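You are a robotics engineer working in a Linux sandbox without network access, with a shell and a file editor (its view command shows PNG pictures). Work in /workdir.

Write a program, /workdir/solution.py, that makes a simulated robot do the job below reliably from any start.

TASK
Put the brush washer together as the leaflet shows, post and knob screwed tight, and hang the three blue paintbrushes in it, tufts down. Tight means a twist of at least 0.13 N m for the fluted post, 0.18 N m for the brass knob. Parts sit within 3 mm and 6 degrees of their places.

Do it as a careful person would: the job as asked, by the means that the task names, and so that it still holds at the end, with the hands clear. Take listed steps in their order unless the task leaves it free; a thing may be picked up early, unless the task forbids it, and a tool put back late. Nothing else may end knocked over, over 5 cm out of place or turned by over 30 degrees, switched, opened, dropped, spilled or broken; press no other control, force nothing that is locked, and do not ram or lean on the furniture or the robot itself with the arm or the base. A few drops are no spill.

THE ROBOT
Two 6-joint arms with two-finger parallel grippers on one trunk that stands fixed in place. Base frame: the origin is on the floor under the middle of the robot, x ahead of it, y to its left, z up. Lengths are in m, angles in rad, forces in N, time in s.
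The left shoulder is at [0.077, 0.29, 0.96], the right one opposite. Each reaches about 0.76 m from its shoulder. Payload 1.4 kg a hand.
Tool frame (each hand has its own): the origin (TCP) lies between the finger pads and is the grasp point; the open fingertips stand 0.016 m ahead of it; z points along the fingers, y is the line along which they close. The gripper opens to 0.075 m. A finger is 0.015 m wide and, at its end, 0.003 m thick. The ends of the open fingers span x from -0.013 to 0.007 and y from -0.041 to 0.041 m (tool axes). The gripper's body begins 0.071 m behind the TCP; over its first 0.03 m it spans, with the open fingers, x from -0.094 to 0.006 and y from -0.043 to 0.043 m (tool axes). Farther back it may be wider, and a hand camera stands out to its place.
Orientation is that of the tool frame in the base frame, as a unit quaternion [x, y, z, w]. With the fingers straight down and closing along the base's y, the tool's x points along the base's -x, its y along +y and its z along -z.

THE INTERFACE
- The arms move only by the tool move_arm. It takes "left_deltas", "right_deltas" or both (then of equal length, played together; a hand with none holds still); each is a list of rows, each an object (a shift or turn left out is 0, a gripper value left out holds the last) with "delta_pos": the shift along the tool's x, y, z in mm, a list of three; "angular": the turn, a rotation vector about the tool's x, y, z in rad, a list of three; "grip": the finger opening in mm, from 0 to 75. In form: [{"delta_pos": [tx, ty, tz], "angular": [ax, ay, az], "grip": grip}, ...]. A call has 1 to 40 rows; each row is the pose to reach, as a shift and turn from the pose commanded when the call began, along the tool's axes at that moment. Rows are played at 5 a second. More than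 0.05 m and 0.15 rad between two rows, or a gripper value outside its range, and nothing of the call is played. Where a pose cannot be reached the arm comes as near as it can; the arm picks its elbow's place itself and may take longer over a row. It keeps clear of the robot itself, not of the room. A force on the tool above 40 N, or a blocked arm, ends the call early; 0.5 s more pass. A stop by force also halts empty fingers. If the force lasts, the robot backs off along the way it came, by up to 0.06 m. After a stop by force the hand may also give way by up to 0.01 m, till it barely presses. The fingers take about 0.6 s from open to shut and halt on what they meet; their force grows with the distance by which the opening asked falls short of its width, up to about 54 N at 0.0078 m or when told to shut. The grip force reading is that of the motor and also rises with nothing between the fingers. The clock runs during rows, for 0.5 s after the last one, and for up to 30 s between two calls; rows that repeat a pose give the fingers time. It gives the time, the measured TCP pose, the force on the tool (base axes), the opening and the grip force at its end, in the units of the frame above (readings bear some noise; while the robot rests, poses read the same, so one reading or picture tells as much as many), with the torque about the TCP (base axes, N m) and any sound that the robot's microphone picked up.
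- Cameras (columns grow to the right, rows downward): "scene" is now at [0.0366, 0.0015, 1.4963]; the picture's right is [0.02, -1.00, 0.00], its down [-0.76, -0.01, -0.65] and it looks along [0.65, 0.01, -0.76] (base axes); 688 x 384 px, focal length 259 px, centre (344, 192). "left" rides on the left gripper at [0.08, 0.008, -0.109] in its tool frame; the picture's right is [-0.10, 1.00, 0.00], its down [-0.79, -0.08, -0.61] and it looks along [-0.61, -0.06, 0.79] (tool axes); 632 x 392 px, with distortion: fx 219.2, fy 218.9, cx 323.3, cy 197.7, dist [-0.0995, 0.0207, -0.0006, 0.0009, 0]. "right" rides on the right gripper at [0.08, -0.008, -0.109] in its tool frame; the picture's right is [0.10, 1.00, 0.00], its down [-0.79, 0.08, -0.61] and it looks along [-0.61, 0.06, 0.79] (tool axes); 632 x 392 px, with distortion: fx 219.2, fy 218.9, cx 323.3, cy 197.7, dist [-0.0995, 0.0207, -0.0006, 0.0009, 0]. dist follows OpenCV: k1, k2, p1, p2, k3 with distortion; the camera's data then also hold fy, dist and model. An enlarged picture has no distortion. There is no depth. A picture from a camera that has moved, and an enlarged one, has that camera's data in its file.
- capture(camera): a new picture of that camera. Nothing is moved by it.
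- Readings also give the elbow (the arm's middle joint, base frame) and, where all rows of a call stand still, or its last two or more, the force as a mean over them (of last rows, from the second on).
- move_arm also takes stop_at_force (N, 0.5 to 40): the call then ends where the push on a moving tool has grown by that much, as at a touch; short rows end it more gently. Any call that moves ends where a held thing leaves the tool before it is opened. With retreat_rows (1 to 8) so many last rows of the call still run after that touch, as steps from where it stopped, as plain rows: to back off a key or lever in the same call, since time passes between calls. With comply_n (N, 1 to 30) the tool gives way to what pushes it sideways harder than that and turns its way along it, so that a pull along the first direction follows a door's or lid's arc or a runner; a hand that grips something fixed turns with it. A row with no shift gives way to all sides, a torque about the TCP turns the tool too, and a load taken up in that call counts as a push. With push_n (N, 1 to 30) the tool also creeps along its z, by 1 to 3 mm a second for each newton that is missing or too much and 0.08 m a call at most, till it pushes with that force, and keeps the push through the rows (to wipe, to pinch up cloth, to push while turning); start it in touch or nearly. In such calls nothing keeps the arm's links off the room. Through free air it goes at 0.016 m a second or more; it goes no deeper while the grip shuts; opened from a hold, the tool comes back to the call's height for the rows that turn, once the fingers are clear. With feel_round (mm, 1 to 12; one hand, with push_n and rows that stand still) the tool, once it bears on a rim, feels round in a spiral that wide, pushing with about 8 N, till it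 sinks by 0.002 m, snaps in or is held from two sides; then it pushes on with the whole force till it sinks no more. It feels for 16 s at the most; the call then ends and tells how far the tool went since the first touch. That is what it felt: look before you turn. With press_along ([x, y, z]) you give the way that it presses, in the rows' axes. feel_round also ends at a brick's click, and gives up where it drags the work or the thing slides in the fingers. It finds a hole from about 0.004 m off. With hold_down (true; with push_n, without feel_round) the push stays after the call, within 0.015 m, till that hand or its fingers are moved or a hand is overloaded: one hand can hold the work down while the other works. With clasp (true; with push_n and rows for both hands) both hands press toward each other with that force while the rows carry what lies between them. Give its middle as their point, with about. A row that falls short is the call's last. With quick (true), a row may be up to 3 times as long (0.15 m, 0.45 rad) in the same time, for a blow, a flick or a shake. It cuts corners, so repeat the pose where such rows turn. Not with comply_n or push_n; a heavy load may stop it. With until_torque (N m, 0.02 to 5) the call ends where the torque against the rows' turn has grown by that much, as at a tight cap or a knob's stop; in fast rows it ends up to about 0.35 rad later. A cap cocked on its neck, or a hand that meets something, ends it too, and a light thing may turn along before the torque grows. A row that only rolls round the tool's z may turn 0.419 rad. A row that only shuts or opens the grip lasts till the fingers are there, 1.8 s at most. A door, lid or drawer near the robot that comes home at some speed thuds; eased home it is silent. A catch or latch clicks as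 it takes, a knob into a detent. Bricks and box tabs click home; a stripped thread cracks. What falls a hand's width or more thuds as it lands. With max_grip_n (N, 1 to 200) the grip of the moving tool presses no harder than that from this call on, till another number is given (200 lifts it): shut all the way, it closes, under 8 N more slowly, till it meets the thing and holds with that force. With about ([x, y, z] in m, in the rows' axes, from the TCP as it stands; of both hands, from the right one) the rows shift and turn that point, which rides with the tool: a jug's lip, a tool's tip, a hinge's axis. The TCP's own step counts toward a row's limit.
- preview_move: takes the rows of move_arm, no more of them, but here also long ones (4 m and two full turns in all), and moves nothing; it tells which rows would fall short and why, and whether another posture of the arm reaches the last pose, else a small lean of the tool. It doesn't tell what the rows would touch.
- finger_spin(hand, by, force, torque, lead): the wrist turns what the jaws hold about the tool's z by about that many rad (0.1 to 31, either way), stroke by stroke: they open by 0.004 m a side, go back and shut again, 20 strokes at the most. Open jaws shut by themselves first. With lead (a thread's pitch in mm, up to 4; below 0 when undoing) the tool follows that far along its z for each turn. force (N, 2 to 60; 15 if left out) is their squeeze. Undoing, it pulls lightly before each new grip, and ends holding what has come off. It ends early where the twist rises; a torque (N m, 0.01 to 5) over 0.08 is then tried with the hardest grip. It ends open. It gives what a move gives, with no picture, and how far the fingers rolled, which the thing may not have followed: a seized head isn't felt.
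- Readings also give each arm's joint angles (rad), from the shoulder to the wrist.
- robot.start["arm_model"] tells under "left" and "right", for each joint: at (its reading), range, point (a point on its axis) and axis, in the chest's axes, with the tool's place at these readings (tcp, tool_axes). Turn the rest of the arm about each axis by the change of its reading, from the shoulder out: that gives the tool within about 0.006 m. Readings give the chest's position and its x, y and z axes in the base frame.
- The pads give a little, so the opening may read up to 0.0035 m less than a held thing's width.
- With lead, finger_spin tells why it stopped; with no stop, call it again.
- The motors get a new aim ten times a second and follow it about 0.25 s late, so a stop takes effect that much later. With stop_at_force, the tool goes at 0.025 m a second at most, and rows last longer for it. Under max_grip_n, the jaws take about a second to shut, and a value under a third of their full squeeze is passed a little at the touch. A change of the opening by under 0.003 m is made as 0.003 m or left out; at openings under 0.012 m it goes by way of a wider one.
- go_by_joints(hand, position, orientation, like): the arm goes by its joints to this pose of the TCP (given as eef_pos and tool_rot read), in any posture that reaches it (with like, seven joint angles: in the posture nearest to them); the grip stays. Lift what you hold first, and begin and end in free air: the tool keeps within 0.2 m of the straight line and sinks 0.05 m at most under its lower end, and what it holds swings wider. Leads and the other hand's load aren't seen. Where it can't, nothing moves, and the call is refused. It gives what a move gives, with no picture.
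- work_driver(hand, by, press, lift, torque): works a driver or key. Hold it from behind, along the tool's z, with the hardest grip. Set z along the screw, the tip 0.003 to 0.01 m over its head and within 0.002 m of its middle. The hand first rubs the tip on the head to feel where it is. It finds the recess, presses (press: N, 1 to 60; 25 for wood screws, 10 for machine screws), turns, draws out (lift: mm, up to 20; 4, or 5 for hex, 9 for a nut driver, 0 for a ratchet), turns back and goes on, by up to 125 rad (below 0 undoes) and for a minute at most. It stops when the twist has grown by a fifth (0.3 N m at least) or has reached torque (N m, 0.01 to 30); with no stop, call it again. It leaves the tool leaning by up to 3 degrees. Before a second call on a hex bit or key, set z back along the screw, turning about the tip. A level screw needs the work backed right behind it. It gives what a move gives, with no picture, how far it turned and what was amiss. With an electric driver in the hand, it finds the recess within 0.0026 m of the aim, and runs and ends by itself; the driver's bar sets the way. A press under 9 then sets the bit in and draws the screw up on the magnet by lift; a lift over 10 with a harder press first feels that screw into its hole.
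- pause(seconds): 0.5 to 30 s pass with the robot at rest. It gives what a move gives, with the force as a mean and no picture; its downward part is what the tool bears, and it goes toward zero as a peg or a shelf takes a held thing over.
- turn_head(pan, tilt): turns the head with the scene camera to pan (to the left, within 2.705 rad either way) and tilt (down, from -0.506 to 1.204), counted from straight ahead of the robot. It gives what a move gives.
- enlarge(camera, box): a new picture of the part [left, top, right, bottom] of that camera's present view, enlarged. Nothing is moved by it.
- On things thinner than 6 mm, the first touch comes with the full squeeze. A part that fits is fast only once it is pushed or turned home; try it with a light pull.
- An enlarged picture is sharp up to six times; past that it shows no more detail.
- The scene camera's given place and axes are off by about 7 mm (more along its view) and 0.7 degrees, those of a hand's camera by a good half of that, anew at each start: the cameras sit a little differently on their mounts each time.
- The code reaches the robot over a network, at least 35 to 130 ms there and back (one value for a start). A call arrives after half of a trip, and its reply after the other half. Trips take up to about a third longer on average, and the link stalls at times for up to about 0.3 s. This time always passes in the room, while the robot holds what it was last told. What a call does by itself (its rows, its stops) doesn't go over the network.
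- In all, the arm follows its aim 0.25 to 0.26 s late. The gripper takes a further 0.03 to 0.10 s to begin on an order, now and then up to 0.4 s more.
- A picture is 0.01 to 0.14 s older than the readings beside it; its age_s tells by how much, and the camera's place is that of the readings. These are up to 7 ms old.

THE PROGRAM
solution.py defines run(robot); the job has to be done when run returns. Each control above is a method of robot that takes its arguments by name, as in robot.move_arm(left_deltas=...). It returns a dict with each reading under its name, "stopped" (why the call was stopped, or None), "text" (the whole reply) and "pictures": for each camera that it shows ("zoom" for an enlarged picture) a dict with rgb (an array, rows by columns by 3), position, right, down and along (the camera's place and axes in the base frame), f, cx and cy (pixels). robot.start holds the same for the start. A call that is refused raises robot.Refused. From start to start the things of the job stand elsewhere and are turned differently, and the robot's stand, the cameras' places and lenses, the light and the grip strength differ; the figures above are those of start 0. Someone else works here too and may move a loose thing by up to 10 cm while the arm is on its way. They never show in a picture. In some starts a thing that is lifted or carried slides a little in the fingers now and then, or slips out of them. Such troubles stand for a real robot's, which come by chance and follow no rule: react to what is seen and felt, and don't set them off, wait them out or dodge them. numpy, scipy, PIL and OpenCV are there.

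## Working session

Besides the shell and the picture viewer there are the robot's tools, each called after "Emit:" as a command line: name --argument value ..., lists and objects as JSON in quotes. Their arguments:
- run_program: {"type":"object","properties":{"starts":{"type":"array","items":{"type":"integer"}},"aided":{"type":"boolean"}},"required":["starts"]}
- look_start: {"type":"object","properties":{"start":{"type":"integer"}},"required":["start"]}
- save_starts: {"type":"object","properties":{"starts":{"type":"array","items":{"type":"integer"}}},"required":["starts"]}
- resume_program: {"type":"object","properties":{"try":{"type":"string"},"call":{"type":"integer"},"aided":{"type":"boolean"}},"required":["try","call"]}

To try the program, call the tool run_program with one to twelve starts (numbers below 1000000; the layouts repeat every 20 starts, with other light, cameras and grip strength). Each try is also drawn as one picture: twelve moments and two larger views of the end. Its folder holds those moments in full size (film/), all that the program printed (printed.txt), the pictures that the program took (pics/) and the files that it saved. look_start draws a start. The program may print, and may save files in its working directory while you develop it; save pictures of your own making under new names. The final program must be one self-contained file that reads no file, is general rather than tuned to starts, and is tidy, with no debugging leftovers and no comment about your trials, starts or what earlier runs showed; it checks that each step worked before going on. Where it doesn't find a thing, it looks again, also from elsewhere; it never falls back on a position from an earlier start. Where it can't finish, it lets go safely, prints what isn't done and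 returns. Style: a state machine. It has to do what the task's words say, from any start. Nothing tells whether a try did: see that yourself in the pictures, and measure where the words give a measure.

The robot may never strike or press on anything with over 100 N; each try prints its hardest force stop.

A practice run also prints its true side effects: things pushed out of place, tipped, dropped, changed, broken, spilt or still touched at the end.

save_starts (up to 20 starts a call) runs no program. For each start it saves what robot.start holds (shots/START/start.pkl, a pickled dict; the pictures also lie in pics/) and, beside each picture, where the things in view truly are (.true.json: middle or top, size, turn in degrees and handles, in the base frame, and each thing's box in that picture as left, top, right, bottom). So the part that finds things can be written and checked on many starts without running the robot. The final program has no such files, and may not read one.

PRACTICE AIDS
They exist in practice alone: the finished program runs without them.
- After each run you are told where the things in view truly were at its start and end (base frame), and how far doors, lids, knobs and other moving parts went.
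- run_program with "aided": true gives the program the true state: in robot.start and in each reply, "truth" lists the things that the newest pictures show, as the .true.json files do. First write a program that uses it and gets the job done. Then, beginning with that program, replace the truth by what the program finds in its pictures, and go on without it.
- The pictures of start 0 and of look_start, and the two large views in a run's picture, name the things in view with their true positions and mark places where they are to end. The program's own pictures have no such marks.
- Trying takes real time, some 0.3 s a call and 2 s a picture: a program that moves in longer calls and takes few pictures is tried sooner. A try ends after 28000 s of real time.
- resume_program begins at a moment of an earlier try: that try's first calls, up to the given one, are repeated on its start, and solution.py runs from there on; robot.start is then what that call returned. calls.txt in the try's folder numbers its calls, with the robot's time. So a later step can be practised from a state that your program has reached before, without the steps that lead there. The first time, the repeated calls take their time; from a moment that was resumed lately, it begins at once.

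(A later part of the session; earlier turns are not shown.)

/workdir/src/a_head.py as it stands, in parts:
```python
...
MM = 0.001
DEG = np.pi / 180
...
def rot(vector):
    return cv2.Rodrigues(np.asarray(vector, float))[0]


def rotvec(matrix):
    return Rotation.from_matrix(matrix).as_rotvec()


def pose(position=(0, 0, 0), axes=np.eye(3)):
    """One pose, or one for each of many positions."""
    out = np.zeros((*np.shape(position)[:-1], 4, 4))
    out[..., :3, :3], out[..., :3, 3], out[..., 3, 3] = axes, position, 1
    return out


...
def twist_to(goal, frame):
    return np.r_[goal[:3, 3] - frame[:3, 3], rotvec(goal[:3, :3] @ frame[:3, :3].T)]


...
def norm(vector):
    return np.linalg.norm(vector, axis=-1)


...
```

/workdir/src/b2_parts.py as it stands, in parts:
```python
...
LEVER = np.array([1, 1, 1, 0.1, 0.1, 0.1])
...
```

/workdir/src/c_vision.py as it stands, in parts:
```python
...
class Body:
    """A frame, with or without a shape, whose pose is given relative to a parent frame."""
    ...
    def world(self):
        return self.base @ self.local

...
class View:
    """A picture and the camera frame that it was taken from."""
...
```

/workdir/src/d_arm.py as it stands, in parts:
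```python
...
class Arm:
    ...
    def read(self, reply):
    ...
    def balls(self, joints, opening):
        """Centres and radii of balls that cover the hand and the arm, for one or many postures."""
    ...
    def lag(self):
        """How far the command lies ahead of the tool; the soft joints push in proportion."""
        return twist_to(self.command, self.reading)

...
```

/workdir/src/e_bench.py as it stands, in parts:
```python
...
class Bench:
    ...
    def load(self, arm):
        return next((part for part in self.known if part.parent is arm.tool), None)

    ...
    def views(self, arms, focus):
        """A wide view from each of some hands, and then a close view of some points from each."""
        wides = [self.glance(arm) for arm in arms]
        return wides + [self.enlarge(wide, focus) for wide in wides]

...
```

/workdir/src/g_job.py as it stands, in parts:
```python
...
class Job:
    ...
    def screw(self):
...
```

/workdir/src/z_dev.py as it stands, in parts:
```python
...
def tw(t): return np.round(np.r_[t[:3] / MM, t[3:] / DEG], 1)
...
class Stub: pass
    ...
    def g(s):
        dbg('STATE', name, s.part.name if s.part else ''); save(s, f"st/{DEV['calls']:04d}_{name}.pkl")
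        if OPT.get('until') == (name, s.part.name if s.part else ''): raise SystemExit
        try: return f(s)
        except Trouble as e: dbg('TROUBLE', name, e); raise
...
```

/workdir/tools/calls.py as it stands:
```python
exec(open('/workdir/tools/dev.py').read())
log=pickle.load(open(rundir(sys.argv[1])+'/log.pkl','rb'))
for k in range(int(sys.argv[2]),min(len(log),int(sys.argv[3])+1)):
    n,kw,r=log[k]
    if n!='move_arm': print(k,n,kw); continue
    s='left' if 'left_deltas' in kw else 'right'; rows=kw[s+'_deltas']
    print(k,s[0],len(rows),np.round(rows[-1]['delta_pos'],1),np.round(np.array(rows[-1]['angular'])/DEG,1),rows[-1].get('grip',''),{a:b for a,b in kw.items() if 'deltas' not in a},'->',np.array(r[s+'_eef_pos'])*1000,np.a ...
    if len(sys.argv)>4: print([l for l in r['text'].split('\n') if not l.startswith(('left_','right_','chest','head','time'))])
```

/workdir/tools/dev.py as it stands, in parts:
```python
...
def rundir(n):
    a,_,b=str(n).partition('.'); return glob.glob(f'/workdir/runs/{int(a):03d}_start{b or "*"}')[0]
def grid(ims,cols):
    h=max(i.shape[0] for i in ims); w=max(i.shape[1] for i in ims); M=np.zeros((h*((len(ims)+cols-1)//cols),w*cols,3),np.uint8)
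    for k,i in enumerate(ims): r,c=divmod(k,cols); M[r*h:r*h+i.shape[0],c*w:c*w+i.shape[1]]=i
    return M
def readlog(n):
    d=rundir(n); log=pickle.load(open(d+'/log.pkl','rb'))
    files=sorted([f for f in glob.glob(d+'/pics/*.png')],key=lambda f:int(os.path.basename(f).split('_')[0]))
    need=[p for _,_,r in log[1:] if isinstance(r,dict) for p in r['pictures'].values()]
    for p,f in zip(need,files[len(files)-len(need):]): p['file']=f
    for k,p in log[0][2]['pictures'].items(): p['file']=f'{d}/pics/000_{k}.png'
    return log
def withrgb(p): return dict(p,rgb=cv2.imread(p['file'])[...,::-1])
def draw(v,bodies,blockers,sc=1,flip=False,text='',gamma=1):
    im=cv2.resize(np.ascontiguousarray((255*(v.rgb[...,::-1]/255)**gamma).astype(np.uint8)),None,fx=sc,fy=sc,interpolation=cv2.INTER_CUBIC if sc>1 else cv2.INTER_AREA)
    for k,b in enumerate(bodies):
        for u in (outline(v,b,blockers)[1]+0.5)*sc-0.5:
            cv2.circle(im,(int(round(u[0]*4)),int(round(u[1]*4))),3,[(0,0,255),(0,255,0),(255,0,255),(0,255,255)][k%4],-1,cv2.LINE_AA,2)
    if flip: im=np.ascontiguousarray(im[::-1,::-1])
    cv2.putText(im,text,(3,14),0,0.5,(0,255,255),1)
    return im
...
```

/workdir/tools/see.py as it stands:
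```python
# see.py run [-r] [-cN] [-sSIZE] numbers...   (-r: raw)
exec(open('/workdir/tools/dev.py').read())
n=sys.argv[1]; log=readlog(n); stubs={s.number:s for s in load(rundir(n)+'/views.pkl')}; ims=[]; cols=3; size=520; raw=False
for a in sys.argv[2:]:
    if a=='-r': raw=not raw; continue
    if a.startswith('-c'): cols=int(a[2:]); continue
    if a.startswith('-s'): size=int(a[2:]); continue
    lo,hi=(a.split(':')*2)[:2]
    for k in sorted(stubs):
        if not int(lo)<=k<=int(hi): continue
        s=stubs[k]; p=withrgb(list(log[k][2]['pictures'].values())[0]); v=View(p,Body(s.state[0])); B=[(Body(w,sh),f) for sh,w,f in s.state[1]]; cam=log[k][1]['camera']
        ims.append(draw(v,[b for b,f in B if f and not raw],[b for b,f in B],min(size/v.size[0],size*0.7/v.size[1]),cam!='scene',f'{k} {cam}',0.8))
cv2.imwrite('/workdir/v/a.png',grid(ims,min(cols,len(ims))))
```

View /workdir/v/a.png

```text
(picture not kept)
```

```bash
cd /workdir; python3 tools/calls.py 19.29 421 430 | cut -c1-260; python3 tools/calls.py 19.29 444 453 | cut -c1-260; cat > /tmp/q.py <<'E'
exec(open('/workdir/tools/dev.py').read())
n='19.29'; log=readlog(n); stubs={s.number:s for s in load(rundir(n)+'/views.pkl')}; ims=[]
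for k in (426,449,587):
    s=stubs[k]; p=withrgb(list(log[k][2]['pictures'].values())[0]); v=View(p,Body(s.state[0])); B=[(Body(w,sh),f) for sh,w,f in s.state[1]]
    im=draw(v,[b for b,f in B if f],[b for b,f in B],3,True,'',0.8); ims.append(im[330:980,700:1200])
cv2.imwrite('/workdir/v/a.png',grid(ims,3))
for k in range(419,462):
    r=log[k][2]
    if r.get('truth'): print(k,log[k][0],[(t['name'][-4:],t['centre'],t['tilt']) for t in r['truth'] if t['name'][-4:] in (' pot','post')])
E
python3 /tmp/q.py | awk '{k=$1; $1=""; if ($0!=p) print k,$0; p=$0}'
```

```text
421 l 19 [  38.5 -372.5   96.9] [-2.   3.1 64.3]  {} -> [438.5 123.6 907.8] [0.43 0.88 0.87 1.45 1.56 0.01] [0.0, -0.9, 0.6] [0.02, -0.03, -0.03] 0.0317 0.0 
422 capture {'camera': 'left'}
423 enlarge {'camera': 'left', 'box': [274, 142, 379, 222]}
424 l 13 [-36.9  -3.8  60.6] [-0.1  0.   0.1]  {} -> [465.4 106.1 847.3] [0.44 1.11 0.68 1.42 1.56 0.01] [-0.3, 1.4, -0.4] [-0.03, 0.03, 0.0] 0.0317 0.0 
425 l 23 [-0.3  1.2  6.3] [   0.2    0.3 -100. ]  {} -> [467.3 105.6 836.4] [0.35 0.83 1.23 1.15 1.56 1.66] [-0.2, 0.3, -0.4] [0.0, 0.0, -0.01] 0.0317 0.0 
426 capture {'camera': 'left'}
427 l 2 [ 4.3  1.5 -2.3] [0.  0.5 0.7]  {} -> [465.8 103.4 837.8] [0.35 0.83 1.23 1.15 1.56 1.66] [0.4, -0.4, 0.0] [0.01, -0.03, -0.01] 0.0317 0.1 
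428 l 2 [ 2.5  1.  -1.3] [0.1 0.5 0.1]  {} -> [464.1 101.8 839.5] [0.35 0.82 1.23 1.15 1.55 1.66] [-2.6, 0.9, 0.5] [0.0, -0.01, -0.03] 0.0317 0.1 
429 l 2 [0. 0. 0.] [0. 0. 0.] 32.0 {'max_grip_n': 200} -> [464.4 102.  839.7] [0.35 0.82 1.23 1.15 1.55 1.66] [-0.6, 0.4, -0.3] [0.0, 0.01, -0.01] 0.0317 0.1 
430 l 2 [ 0.  0. -0.] [ 0. -0.  0.]  {} -> [464.4 101.9 839.8] [0.35 0.82 1.23 1.15 1.55 1.66] [0.3, 1.3, -0.3] [-0.03, -0.02, 0.0] 0.0317 0.1 
444 l 19 [  40.4 -371.9   97.6] [-1.8  3.  64.7]  {} -> [436.2 122.8 908.3] [0.43 0.86 0.9  1.44 1.56 0.  ] [-0.3, -0.2, 0.2] [0.01, 0.0, 0.05] 0.0317 0.1 
445 capture {'camera': 'left'}
446 enlarge {'camera': 'left', 'box': [277, 143, 382, 221]}
447 l 13 [-37.7  -1.1  60. ] [-0.2  0.2 -0. ]  {} -> [466.1 106.6 846.8] [0.44 1.1  0.69 1.41 1.56 0.01] [-0.2, 0.6, 0.3] [0.01, 0.0, -0.03] 0.0317 0.1 
448 l 23 [0.1 0.7 6.3] [   0.2    0.2 -100. ]  {} -> [466.2 106.5 835.5] [0.34 0.83 1.23 1.15 1.56 1.66] [0.3, -0.9, -0.3] [0.03, -0.02, -0.08] 0.0317 0.1 
449 capture {'camera': 'left'}
450 l 2 [ 4.2  2.  -1.3] [-0.2  0.5  0.3]  {} -> [464.8 104.1 836.6] [0.35 0.83 1.23 1.15 1.56 1.66] [1.9, -1.0, 0.2] [-0.01, -0.02, -0.04] 0.0317 0.0 
451 l 2 [ 2.7  0.8 -1. ] [-0.   0.4  0.2]  {} -> [462.8 102.4 837.3] [0.35 0.83 1.24 1.15 1.55 1.66] [0.3, -0.9, -0.1] [0.03, 0.01, 0.0] 0.0317 0.0 
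452 l 2 [0. 0. 0.] [0. 0. 0.] 32.0 {'max_grip_n': 200} -> [462.8 102.4 837.3] [0.35 0.83 1.24 1.15 1.55 1.66] [-0.2, -0.2, -0.7] [0.0, 0.0, -0.01] 0.0317 0.0 
453 l 2 [ 0.  0. -0.] [-0.  0. -0.]  {} -> [462.8 102.3 837.3] [0.35 0.83 1.24 1.15 1.55 1.66] [1.8, -0.1, -0.3] [0.04, 0.0, 0.01] 0.0317 0.2 
419  move_arm [('post', [0.468, 0.104, 0.833], 0)]
421  move_arm [('post', [0.468, 0.104, 0.833], 0), (' pot', [0.468, 0.104, 0.767], 0)]
422  capture [('post', [0.468, 0.104, 0.833], 0), (' pot', [0.468, 0.104, 0.767], 0)]
423  enlarge [('post', [0.468, 0.104, 0.833], 0), (' pot', [0.468, 0.104, 0.767], 0)]
424  move_arm [('post', [0.468, 0.104, 0.833], 0), (' pot', [0.468, 0.104, 0.767], 0)]
426  capture [('post', [0.468, 0.104, 0.833], 0), (' pot', [0.468, 0.104, 0.767], 0)]
427  move_arm [('post', [0.468, 0.104, 0.833], 0), (' pot', [0.468, 0.104, 0.767], 0)]
431  move_arm [('post', [0.468, 0.105, 0.833], 0)]
432  capture [('post', [0.468, 0.105, 0.833], 0)]
433  enlarge [('post', [0.468, 0.105, 0.833], 0)]
439  move_arm [('post', [0.468, 0.105, 0.833], 0), (' pot', [0.468, 0.105, 0.767], 0)]
440  capture [('post', [0.468, 0.105, 0.833], 0), (' pot', [0.468, 0.105, 0.767], 0)]
441  enlarge [('post', [0.468, 0.105, 0.833], 0), (' pot', [0.468, 0.105, 0.767], 0)]
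442  move_arm [('post', [0.468, 0.105, 0.833], 0)]
444  move_arm [('post', [0.468, 0.105, 0.833], 0), (' pot', [0.468, 0.105, 0.767], 0)]
445  capture [('post', [0.468, 0.105, 0.833], 0), (' pot', [0.468, 0.105, 0.767], 0)]
446  enlarge [('post', [0.468, 0.105, 0.833], 0), (' pot', [0.468, 0.105, 0.767], 0)]
447  move_arm [('post', [0.468, 0.105, 0.833], 0), (' pot', [0.468, 0.105, 0.767], 0)]
449  capture [('post', [0.468, 0.105, 0.833], 0), (' pot', [0.468, 0.105, 0.767], 0)]
450  move_arm [('post', [0.468, 0.105, 0.833], 0), (' pot', [0.468, 0.105, 0.767], 0)]
454  move_arm [('post', [0.467, 0.11, 0.833], 0)]
455  capture [('post', [0.467, 0.11, 0.833], 0)]
456  enlarge [('post', [0.467, 0.11, 0.833], 0)]
```

View /workdir/v/a.png

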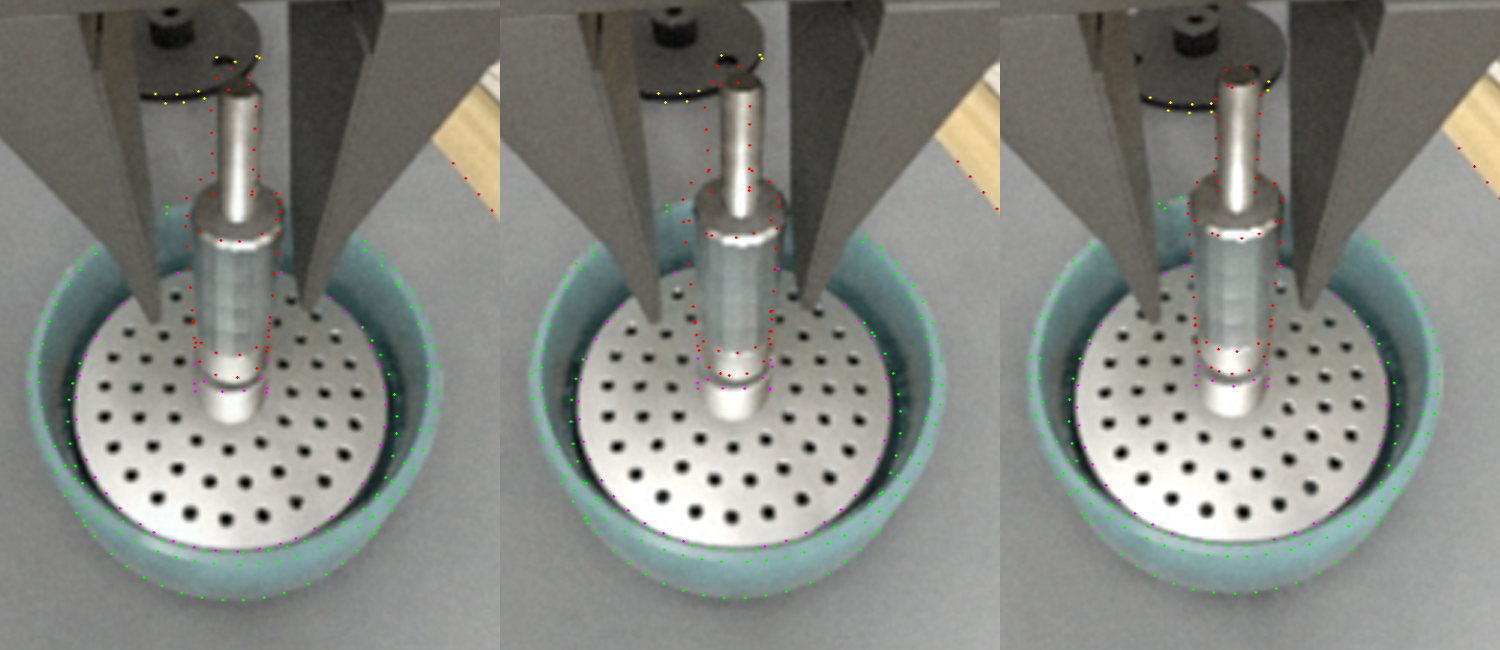

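```bash
cd /workdir; cat > /tmp/q.py <<'E'
exec(open('/workdir/tools/dev.py').read())
n='19.29'; log=readlog(n); stubs={s.number:s for s in load(rundir(n)+'/views.pkl')}; ims=[]
for k in (426,):
    s=stubs[k]; p=withrgb(list(log[k][2]['pictures'].values())[0]); v=View(p,Body(s.state[0])); B=[(Body(w,sh),f) for sh,w,f in s.state[1]]
    im=draw(v,[b for b,f in B if f],[b for b,f in B],2.4,True,'',0.8); ims.append(im)
cv2.imwrite('/workdir/v/a.png',grid(ims,1))
for d in sorted(glob.glob('/workdir/runs/019*')):
    f=sorted(glob.glob(d+'/st/*screw.pkl'))[0]; job=load(f); b=job.bench; k=int(os.path.basename(f)[:4])
    log=pickle.load(open(d+'/log.pkl','rb')); tr={}
    for _,_,r in log[:k]:
        if isinstance(r,dict): tr.update({t['name']:t for t in r.get('truth') or []})
    bt=np.array(tr['brush washer board']['centre']) if 'brush washer board' in tr else None
    print(d[-7:], 'board',b.board.position/MM, rotvec(b.board.world[:3,:3])/DEG, bt,'pot',b.pot.position/MM,tr['washer pot']['centre'])
E
python3 /tmp/q.py
```

```text
start21 board [440.32 -94.89 742.05] [ 0.    0.   -0.01] [ 0.44 -0.1   0.74] pot [470.93 -95.62 742.27] [0.47, -0.095, 0.767]
start22 board [390.43   5.24 741.75] [0.   0.   0.01] [0.39 0.01 0.74] pot [420.8    4.75 741.94] [0.42, 0.005, 0.767]
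start25 board [339.84 -44.97 741.35] [ 0. -0. -0.] [ 0.34 -0.04  0.74] pot [370.18 -44.95 741.46] [0.37, -0.045, 0.767]
start26 board [339.87  55.31 741.64] [ 0.   -0.    0.01] [0.34 0.06 0.74] pot [369.99  55.35 741.84] [0.37, 0.056, 0.767]
start27 board [339.98 105.47 741.64] [-0.   -0.   -0.01] [0.34 0.1  0.74] pot [370.22 105.03 741.8 ] [0.37, 0.105, 0.767]
start29 board [440.15 105.11 742.23] [0. 0. 0.] [0.44 0.1  0.74] pot [468.56 104.52 742.38] [0.468, 0.104, 0.767]
start30 board [440.33 -44.84 741.94] [ 0.  0. -0.] [ 0.44 -0.04  0.74] pot [470.38 -44.91 741.96] [0.47, -0.045, 0.767]
start31 board [339.87 105.37 741.6 ] [-0. -0.  0.] [0.34 0.1  0.74] pot [369.46 105.56 741.73] [0.37, 0.105, 0.767]
start33 board [440.25 -94.77 741.9 ] [-0.    0.   -0.03] [ 0.44 -0.1   0.74] pot [470.7  -94.95 742.02] [0.47, -0.094, 0.767]
start34 board [489.92   4.96 742.16] [-0.    0.   -0.02] [0.49 0.01 0.74] pot [520.08   5.08 742.2 ] [0.52, 0.005, 0.767]
start35 board [490.46 -94.59 742.19] [-0.    0.   -0.05] [ 0.49 -0.1   0.74] pot [521.06 -95.3  742.3 ] [0.521, -0.095, 0.767]
start36 board [390.55 105.27 741.79] [0.   0.   0.02] [0.39 0.1  0.74] pot [419.33 105.77 741.92] [0.42, 0.105, 0.767]
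```

View /workdir/v/a.png

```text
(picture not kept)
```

```bash
cd /workdir; cat > tools/gap.py <<'E'
exec(open('/workdir/tools/dev.py').read())
for d in sorted(glob.glob(f'/workdir/runs/{sys.argv[1]}*')):
    job=load(sorted(glob.glob(d+'/st/*screw.pkl'))[0]); b=job.bench
    for a in b.arms: a.errors=a.errors*0
    log=pickle.load(open(d+'/log.pkl','rb')); G=[]
    for k,(n,kw,r) in enumerate(log):
        if n=='move_arm' and isinstance(r,dict):
            for a in b.arms: a.read(r)
            (c0,r0),(c1,r1)=[a.balls(a.joints,a.opening) for a in b.arms]
            D=cdist(c0,c1)-r0[:,None]-r1; i,j=np.unravel_index(D.argmin(),D.shape)
            G.append((round(D.min()*1000),k,int(i)-len(r0),int(j)-len(r1),'other arm' in r['text']))
    print(d[-7:],sorted(g for g in G if not g[4])[:2],[g[:4] for g in G if g[4]])
E
python3 tools/gap.py 019; grep -h EXTRA runs/019*/dbg.txt | grep -v 'other arm' | cut -c1-200 | head; python3 tools/see.py 19.29 -c2 -r -s600 71 72
```

```text
start21 [(21, 266, -24, -32, False), (22, 261, -24, -32, False)] []
start22 [(30, 611, -70, -27, False), (31, 616, -70, -27, False)] []
start25 [(18, 75, -70, -103, False), (21, 588, -70, -27, False)] []
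start26 [(23, 78, -65, -32, False), (25, 649, -32, -24, False)] []
start27 [(25, 656, -32, -27, False), (25, 657, -32, -27, False)] []
start29 [(-2, 68, -1, -32, False), (-2, 101, -1, -32, False)] [(-2, 69, -1, -32), (-2, 70, -1, -32), (-1, 84, -1, -32), (-2, 102, -1, -32), (4, 318, -1, -32), (4, 332, -1, -32)]
start30 [(17, 76, -103, -21, False), (18, 75, -103, -21, False)] []
start31 [(15, 81, -21, -32, False), (15, 286, -21, -70, False)] []
start33 [(30, 72, -103, -27, False), (31, 73, -103, -27, False)] []
start34 [(20, 381, -24, -32, False), (23, 106, -27, -32, False)] []
start35 [(29, 662, -32, -27, False), (29, 663, -32, -27, False)] []
start36 [(25, 328, -27, -70, False), (27, 130, -27, -32, False)] []
[281 540s] EXTRA move_arm {'right hand out of reach, approached as far as the arm can': "row 13 (row 13: the arm would meet the robot's body; short by 0.031 m and 0.07 rad)"}
[397 682s] EXTRA move_arm {'heard': 'thud'}
```

View /workdir/v/a.png

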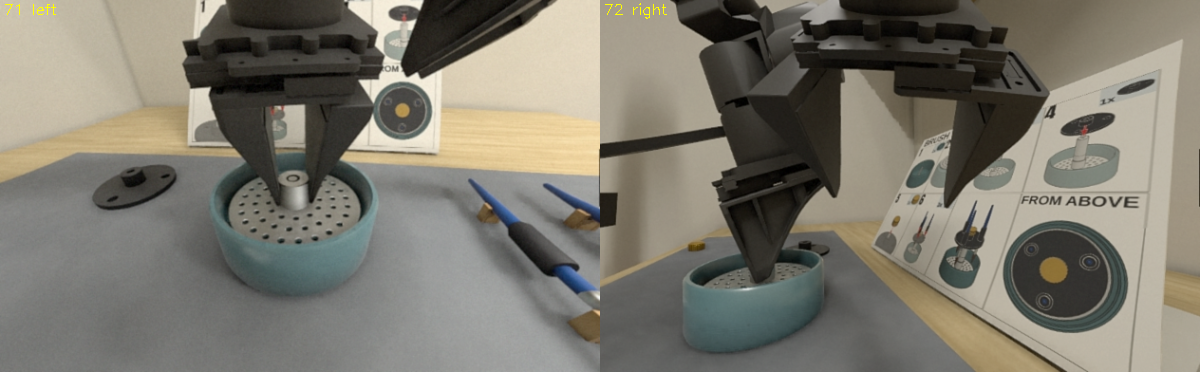

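```bash
cd /workdir; grep -l "robot's body" runs/01[6-9]*/dbg.txt; grep -h "robot's body" runs/01[6-9]*/dbg.txt | cut -c1-200; d=$(grep -l "robot's body" runs/019*/dbg.txt); n=19.$(echo $d | sed 's/.*start//; s/\/.*//'); python3 tools/calls.py $n 280 282 | cut -c1-250; grep -B3 -A3 "robot's body" $d | cut -c1-150; python3 tools/calls.py 19.34 388 399 | cut -c1-250; awk '/^\[387 /,/^\[395 /' runs/019_start34/dbg.txt | cut -c1-200; python3 tools/see.py 19.34 -c3 389:393
```

```text
runs/017_start4/dbg.txt
runs/019_start25/dbg.txt
[292 546s] EXTRA move_arm {'right hand out of reach, approached as far as the arm can': "row 13 (row 13: the arm would meet the robot's body; short by 0.017 m and 0.052 rad)"}
[309 585s] EXTRA move_arm {'right hand out of reach, approached as far as the arm can': "row 16 (row 16: the arm would meet the robot's body; short by 0.003 m and 0.017 rad)"}
[281 540s] EXTRA move_arm {'right hand out of reach, approached as far as the arm can': "row 13 (row 13: the arm would meet the robot's body; short by 0.031 m and 0.07 rad)"}
280 enlarge {'camera': 'right', 'box': [106, 49, 243, 120]}
281 r 33 [ 125.6 -258.2 -318.8] [46.8 39.3 81.5]  {} -> [ 197.1 -205.4 1046.5] [ 0.74 -1.26  2.43  0.87  1.76  0.21] [1.2, -0.6, -1.0] [0.04, -0.03, 0.0] 0.0751 0.0 
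282 l 27 [ 419.1   18.9 -262.4] [ -20.8   14.  -110.2]  {} -> [232.5 434.9 999.3] [-0.67 -0.04  1.78  1.39  1.57  0.02] [-0.4, 0.3, -0.8] [0.0, -0.03, -0.05] 0.036 0.1 
[280 535s] seated disc [-0.22 -0.42 -0.14] 0.104 [(0.371, -0.045, 0.767, -90.0, 0)] [(0.37, -0.045, 0.853, 69.0, 0)]
[280 535s] STATE choose disc
[280 535s] STATE plan knob
[281 540s] EXTRA move_arm {'right hand out of reach, approached as far as the arm can': "row 13 (row 13: the arm would meet the robot's body; short by
[282 546s] plan knob left 0.986 lean 20.0
[283 548s] STATE approach knob
[285 551s]    fit [285] tool[ 0.2  0.3 -0.1  0.  -0.  -0. ] boa:0.96/75 kno:0.96/27 0.1s
388 l 2 [0. 0. 0.] [0. 0. 0.] 44.0 {'max_grip_n': 200} -> [233.9 436.6 996.3] [-0.68 -0.04  1.79  1.37  1.55  0.  ] [-1.1, -0.1, -0.3] [0.0, -0.01, 0.01] 0.0439 0.1 
389 l 20 [-265.3 -278.3  204.6] [ 11.6 -27.2  40.1]  {} -> [615.  389.9 801.4] [-0.19  1.    1.09  0.55  1.43 -0.17] [-0.7, -0.3, 0.9] [0.0, 0.01, 0.0] 0.0439 0.0 
390 capture {'camera': 'left'}
391 enlarge {'camera': 'left', 'box': [270, 88, 376, 153]}
392 l 7 [13.2 -2.  26.9] [-0.1 -0.1  0. ]  {} -> [621.7 387.1 773.9] [-0.18  1.06  1.1   0.46  1.44 -0.16] [2.5, 2.2, 0.7] [0.01, 0.03, 0.01] 0.0439 0.0 
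393 capture {'camera': 'left'}
394 l 4 [2.3 0.4 5.1] [-0.1 -0.2  0. ]  {} -> [621.9 386.6 769.1] [-0.18  1.06  1.11  0.45  1.44 -0.16] [0.3, 0.1, 0.5] [0.01, 0.01, -0.03] 0.0439 0.1 
395 l 2 [0. 0. 0.] [0. 0. 0.] 0.0 {'max_grip_n': 30} -> [624.8 386.7 768.4] [-0.18  1.07  1.11  0.43  1.44 -0.16] [0.9, 1.0, 0.8] [0.05, 0.03, 0.03] 0.0 30.9 
396 l 4 [-13.5  -3.9  -2.1] [ 0.7 -2.2  0.2]  {} -> [628.8 384.  772.1] [-0.18  1.07  1.09  0.43  1.43 -0.16] [-0.5, 0.9, -0.1] [0.03, -0.01, 0.01] 0.0 30.9 
397 l 3 [-5.4 -2.7 -1. ] [ 0.6 -0.6 -0. ]  {} -> [633.7 380.6 776.5] [-0.17  1.07  1.08  0.43  1.42 -0.16] [-0.3, -0.4, -0.3] [-0.01, 0.01, 0.01] 0.0 30.7 
398 l 2 [0. 0. 0.] [0. 0. 0.] 40.0 {'max_grip_n': 200} -> [635.  380.6 778.6] [-0.17  1.07  1.07  0.44  1.42 -0.15] [0.1, -0.6, 0.1] [0.0, 0.0, -0.01] 0.04 0.0 
399 l 6 [  0.8  -0.5 -24.9] [ 0.  0. -0.]  {} -> [619.4 379.4 792.1] [-0.17  0.99  1.17  0.43  1.42 -0.15] [2.0, 0.3, 0.2] [0.02, -0.03, 0.0] 0.04 0.0 
[387 681s] plan knob left 0.935 lean 30.0
[388 683s] STATE approach knob
[390 688s]    fit [390] tool[-0.8  1.2  0.9 -0.   0.  -0.1] boa:1.00/73 kno:0.82/28 0.1s
[391 688s]    fit [390, 391] tool[ 0.3  0.1 -0.2 -0.1 -0.  -0.1] knob[-0.   0.   0.1 -0.1 -0.   0. ] boa:1.00/117 kno:0.92/151 0.1s
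[391 688s] STATE grasp knob
[393 690s]    fit [393] tool[-0.4 -0.1 -0.4 -0.1  0.1 -0. ] boa:0.97/76 kno:0.90/30 0.1s
[393 690s]    fit [393] tool[-0.  0.  0. -0.  0. -0.] knob[-0.  0. -0. -0. -0.  0.] boa:0.99/76 kno:0.90/30 0.1s
[395 694s] gripped 0.0 [0.9 1.  0.8]
```

View /workdir/v/a.png

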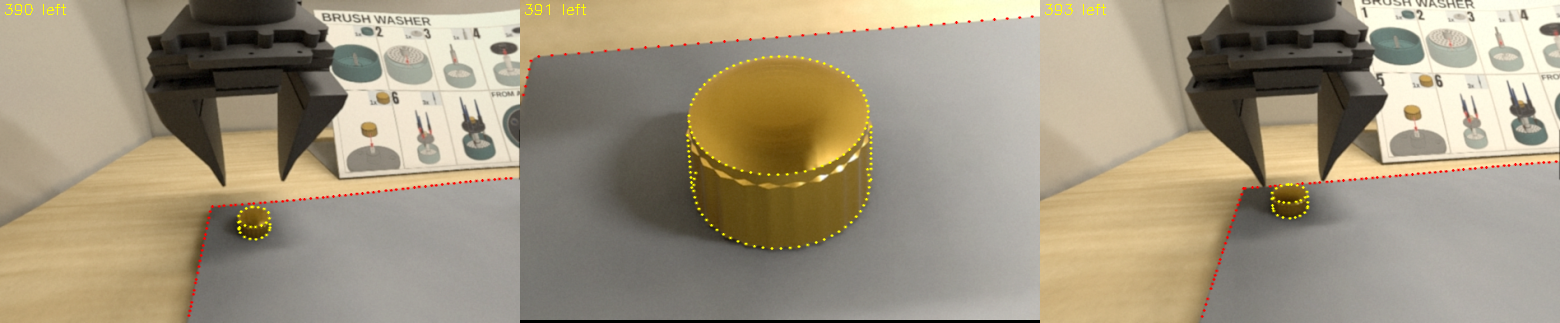

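```bash
cd /workdir; cat > tools/lag.py <<'E'
exec(open('/workdir/tools/dev.py').read())
def lags(n):
    log=pickle.load(open(rundir(n)+'/log.pkl','rb'))
    rd=lambda r,s: pose(r[s+'_eef_pos'],Rotation.from_quat(r[s+'_tool_rot']).as_matrix())
    C={s:rd(log[0][2],s) for s in ('left','right')}; out=[]
    for k,(name,kw,r) in enumerate(log):
        if name=='move_arm' and isinstance(r,dict):
            s='left' if 'left_deltas' in kw else 'right'; row=kw[s+'_deltas'][-1]
            C[s]=C[s]@pose(np.array(row['delta_pos'])*MM,rot(row['angular']))
            note=[f'{a}: {b}' for a,b in r.items() if 'reach' in a or 'allow' in a or 'own' in a]
            if r['stopped']: C[s]=rd(r,s)
            out.append((k,s,len(kw[s+'_deltas']),twist_to(C[s],rd(r,s)),note,r['stopped']))
    return out
if sys.argv[0].endswith('lag.py'):
  for a in sys.argv[1:]:
    n,lo,hi=a.split(':')
    for k,s,m,l,note,st in lags(n):
        if int(lo)<=k<=int(hi): print(n,k,s[0],m,tw(l),str(note)[:230] if note else '',st or '')
E
python3 tools/lag.py 19.34:386:399 19.29:421:431 19.25:281:312 | grep -v '19.25 .* l '; cat > /tmp/q.py <<'E'
exec(open('/workdir/tools/lag.py').read())
for d in sorted(glob.glob('/workdir/runs/019*')):
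    L=lags('19.'+d.split('start')[1]); print(d[-7:],[(k,s[0],round(norm(l*LEVER)/MM)) for k,s,m,l,note,st in L if m>8 and norm(l*LEVER)>8*MM][:14], sum(bool(x[4]) for x in L))
print(set(n[:150] for x in L for n in x[4]).pop())
E
python3 /tmp/q.py
```

```text
19.34 386 r 23 [ 0.6  0.8  0.7 -0.1 -0.1 -0.1] ["right joints allow a turn about the tool's z of: [2.094, -2.269]"] 
19.34 387 l 25 [-2.6  0.5  0.5 -0.1  0.   0.6] ["left joints allow a turn about the tool's z of: [2.094, -2.094]"] 
19.34 388 l 2 [-1.2 -0.3  0.1 -0.1  0.1  0.3] ["left joints allow a turn about the tool's z of: [2.094, -2.094]"] 
19.34 389 l 20 [ 3.8 -2.  -0.7  0.1 -0.5 -0.4] ["left joints allow a turn about the tool's z of: [1.92, -2.269]"] 
19.34 392 l 7 [-0.8 -2.3 -3.  -0.1  0.2 -0.2] ["left joints allow a turn about the tool's z of: [1.92, -2.269]"] 
19.34 394 l 4 [-0.5 -1.6 -3.8  0.1  0.2 -0. ] ["left joints allow a turn about the tool's z of: [1.92, -2.269]"] 
19.34 395 l 2 [-3.4 -1.7 -3.1 -0.3  0.9 -0. ] ["left joints allow a turn about the tool's z of: [1.92, -2.269]"] 
19.34 396 l 4 [ 3.1 -3.   2.  -0.3 -0.6 -0.3] ["left joints allow a turn about the tool's z of: [1.92, -2.269]"] 
19.34 397 l 3 [ 2.1 -2.3  1.4 -0.5 -0.4 -0.2] ["left joints allow a turn about the tool's z of: [1.92, -2.269]"] 
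19.34 398 l 2 [ 0.8 -2.3 -0.7 -0.2 -0.3 -0.1] ["left joints allow a turn about the tool's z of: [1.92, -2.269]"] 
19.34 399 l 6 [ 2.1  0.2  6.1 -0.2 -0.9 -0.3] ["left joints allow a turn about the tool's z of: [1.92, -2.269]"] 
19.29 421 l 19 [ -2.5  -1.5 -28.    0.3  -0.   -0.4] ["left joints allow a turn about the tool's z of: [2.094, -2.094]"] 
19.29 424 l 13 [ -0.8  -1.8 -30.1  -0.   -0.4  -0. ] ["left joints allow a turn about the tool's z of: [2.094, -2.094]"] 
19.29 425 l 23 [ -2.3  -0.2 -25.5  -0.1  -0.1   0.4] ["left joints allow a turn about the tool's z of: [3.84, -0.349]"] 
19.29 427 l 2 [ -3.1  -1.8 -24.5  -0.1  -0.   -0.2] ["left joints allow a turn about the tool's z of: [3.84, -0.349]"] 
19.29 428 l 2 [ -2.9  -2.4 -24.8  -0.5  -0.2  -0.2] ["left joints allow a turn about the tool's z of: [3.84, -0.349]"] 
19.29 429 l 2 [ -3.2  -2.6 -25.   -0.5   0.   -0.2] ["left joints allow a turn about the tool's z of: [3.84, -0.349]"] 
19.29 430 l 2 [ -3.2  -2.5 -25.1  -0.5   0.   -0.2] ["left joints allow a turn about the tool's z of: [3.84, -0.349]"] 
19.29 431 l 21 [ -3.7  -1.5 -27.9  -0.4   0.2  -0. ] ["left joints allow a turn about the tool's z of: [2.094, -2.094]"] 
19.25 281 r 33 [  32.9 -229.6  -46.5    1.8   67.   -56.4] ["right hand out of reach, approached as far as the arm can: row 13 (row 13: the arm would meet the robot's body; short by 0.031 m and 0.07 rad)", "right joints allow a turn about the tool's z of: [2.269, 0.0]"] 
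19.25 296 r 22 [-185.1 -135.2   59.     2.2   66.9  -55.9] ["right joints allow a turn about the tool's z of: [2.094, -2.269]"] 
19.25 298 r 19 [-214.9 -295.4 -137.6    2.    66.7  -55.6] ["right joints allow a turn about the tool's z of: [2.094, -2.094]"] 
start21 [(135, 'l', 17), (151, 'r', 20), (162, 'r', 20), (176, 'r', 22), (186, 'r', 20), (197, 'r', 22), (207, 'r', 21), (225, 'r', 90), (364, 'l', 18), (381, 'r', 19), (393, 'r', 19), (403, 'r', 18), (415, 'r', 19), (429, 'r', 22)] 525
start22 [(125, 'l', 10), (141, 'l', 23), (150, 'l', 22), (159, 'l', 21), (169, 'l', 23), (180, 'l', 24), (189, 'l', 22), (207, 'l', 93), (338, 'l', 9), (358, 'l', 22), (368, 'l', 21), (382, 'l', 20), (393, 'l', 20), (402, 'l', 20)] 526
start25 [(126, 'l', 9), (143, 'l', 24), (152, 'l', 25), (163, 'l', 23), (173, 'l', 24), (183, 'l', 24), (194, 'l', 24), (211, 'l', 93), (281, 'r', 282), (296, 'r', 281), (298, 'r', 419), (320, 'r', 282), (322, 'l', 9), (338, 'l', 21)] 495
start26 [(143, 'l', 19), (157, 'l', 19), (167, 'l', 17), (177, 'l', 18), (187, 'l', 17), (200, 'l', 19), (217, 'l', 77), (345, 'l', 18), (358, 'l', 19), (369, 'l', 19), (381, 'l', 19), (392, 'l', 19), (403, 'l', 18), (414, 'l', 17)] 507
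start27 [(178, 'l', 15), (187, 'l', 15), (196, 'l', 15), (205, 'l', 15), (216, 'l', 15), (228, 'l', 15), (244, 'l', 65), (372, 'l', 17), (382, 'l', 16), (391, 'l', 15), (400, 'l', 15), (409, 'l', 14), (418, 'l', 15), (427, 'l', 14)] 490
start29 [(107, 'l', 12), (118, 'l', 12), (174, 'l', 20), (189, 'l', 20), (200, 'l', 21), (211, 'l', 20), (273, 'l', 17), (283, 'l', 19), (290, 'l', 21), (337, 'l', 20), (358, 'l', 23), (364, 'l', 27), (366, 'l', 29), (369, 'l', 30)] 797
start30 [(129, 'l', 13), (145, 'r', 22), (155, 'r', 21), (163, 'r', 21), (173, 'r', 21), (186, 'r', 21), (197, 'r', 19), (211, 'r', 92), (342, 'l', 13), (358, 'r', 22), (367, 'r', 22), (375, 'r', 22), (385, 'r', 21), (393, 'r', 22)] 490
start31 [(178, 'l', 17), (188, 'l', 17), (199, 'l', 17), (208, 'l', 16), (218, 'l', 16), (228, 'l', 16), (245, 'l', 71), (472, 'l', 16), (481, 'l', 15), (490, 'l', 16), (499, 'l', 16), (508, 'l', 16), (519, 'l', 17), (528, 'l', 15)] 551
start33 [(135, 'l', 25), (150, 'r', 23), (159, 'r', 22), (168, 'r', 22), (178, 'r', 22), (188, 'r', 22), (201, 'r', 22), (222, 'r', 91), (329, 'r', 11), (345, 'r', 20), (356, 'r', 20), (366, 'r', 20), (376, 'r', 19), (387, 'r', 20)] 506
start34 [(122, 'l', 14), (138, 'l', 33), (146, 'l', 34), (154, 'l', 33), (165, 'l', 35), (178, 'l', 32), (188, 'l', 33), (196, 'l', 35), (206, 'l', 33), (214, 'l', 34), (222, 'l', 33), (230, 'l', 34), (238, 'l', 32), (246, 'l', 33)] 701
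start35 [(42, 'r', 9), (165, 'l', 21), (179, 'r', 25), (193, 'r', 26), (203, 'r', 25), (211, 'r', 25), (221, 'r', 24), (231, 'r', 25), (241, 'r', 25), (257, 'r', 100), (387, 'l', 22), (403, 'r', 23), (411, 'r', 22), (419, 'r', 23)] 568
start36 [(159, 'l', 8), (176, 'l', 20), (186, 'l', 20), (196, 'l', 20), (206, 'l', 18), (215, 'l', 19), (224, 'l', 18), (240, 'l', 82), (376, 'l', 8), (392, 'l', 18), (403, 'l', 19), (415, 'l', 19), (429, 'l', 19), (440, 'l', 18)] 541
left joints allow a turn about the tool's z of: [1.92, -2.094]
```

```bash
cd /workdir; cat > /tmp/q.py <<'E'
exec(open('/workdir/tools/lag.py').read())
for n,k in (('19.25',281),('17.4',292),('17.4',309),('19.29',69)):
    r=pickle.load(open(rundir(n)+'/log.pkl','rb'))[k][2]
    print(n,r['right_joint angles'],r['right_elbow'],r['stopped'],[l for l in r['text'].split('\n') if not l.startswith(('left_','right_','chest','head','time')) and 'allow' not in l])
for d in sorted(glob.glob('/workdir/runs/019*')):
    log=pickle.load(open(d+'/log.pkl','rb')); print(d[-7:],[min((r[s+'_joint angles'] for _,_,r in log if isinstance(r,dict) and s+'_joint angles' in r),key=lambda j:j[1])[:4] for s in ('left','right')])
job=load(sorted(glob.glob(d+'/st/*screw.pkl'))[0]); c=job.bench.arms[1].chain; print(c.limits,c.zero,c.upper,c.axes[1])
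E
python3 /tmp/q.py
```

```text
19.25 [0.74, -1.26, 0.0, 2.429, 0.866, 1.763, 0.215] [-0.111, -0.4561, 1.041] None ["right hand out of reach, approached as far as the arm can: row 13 (row 13: the arm would meet the robot's body; short by 0.031 m and 0.07 rad)"]
17.4 [0.894, -0.297, 0.0, 2.541, 0.593, 2.0, 0.154] [0.0241, -0.345, 1.212] None ["right hand out of reach, approached as far as the arm can: row 13 (row 13: the arm would meet the robot's body; short by 0.017 m and 0.052 rad)"]
17.4 [0.349, -0.721, 0.0, 2.327, 1.381, 1.613, -0.087] [-0.085, -0.353, 1.158] None ["right hand out of reach, approached as far as the arm can: row 16 (row 16: the arm would meet the robot's body; short by 0.003 m and 0.017 rad)"]
19.29 [0.417, 0.834, 0.0, 1.354, 0.154, 0.991, -0.459] [0.2569, -0.2128, 1.1371] None ['left hand out of reach, approached as far as the arm can: row 2 (row 2: the arm would meet the other arm; short by 0.004 m and 0.0 rad)']
start21 [[-0.67, -0.038, 0.0, 1.785], [0.403, -0.18, 0.0, 2.473]]
start22 [[0.574, -0.19, 0.0, 2.517], [-0.668, -0.044, 0.0, 1.789]]
start25 [[0.101, -0.134, 0.0, 2.475], [0.731, -1.264, 0.0, 2.428]]
start26 [[1.091, -0.496, 0.0, 2.695], [0.543, -0.049, 0.0, 2.313]]
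start27 [[1.021, -0.595, 0.0, 2.751], [-0.675, -0.042, 0.0, 1.782]]
start29 [[-0.672, -0.044, 0.0, 1.792], [-0.674, -0.047, 0.0, 1.787]]
start30 [[-0.665, -0.045, 0.0, 1.791], [-0.668, -0.04, 0.0, 1.782]]
start31 [[1.08, -0.604, 0.0, 2.758], [-0.665, -0.047, 0.0, 1.808]]
start33 [[-0.674, -0.045, 0.0, 1.792], [-0.677, -0.037, 0.0, 1.785]]
start34 [[-0.679, -0.058, 0.0, 1.799], [-0.672, -0.044, 0.0, 1.794]]
start35 [[-0.675, -0.044, 0.0, 1.791], [0.323, -0.068, 0.0, 2.351]]
start36 [[0.37, -0.456, 0.0, 2.71], [-0.677, -0.044, 0.0, 1.791]]
[[-2.58 -1.54  0.44 -1.54  0.03 -2.06]
 [ 3.02  2.06  3.05  1.54  3.11  2.06]] [-0.31  0.11  1.77  1.26  1.59 -0.31] [ 0.03 -0.01  0.26] [0.31 0.95 0.  ]
```

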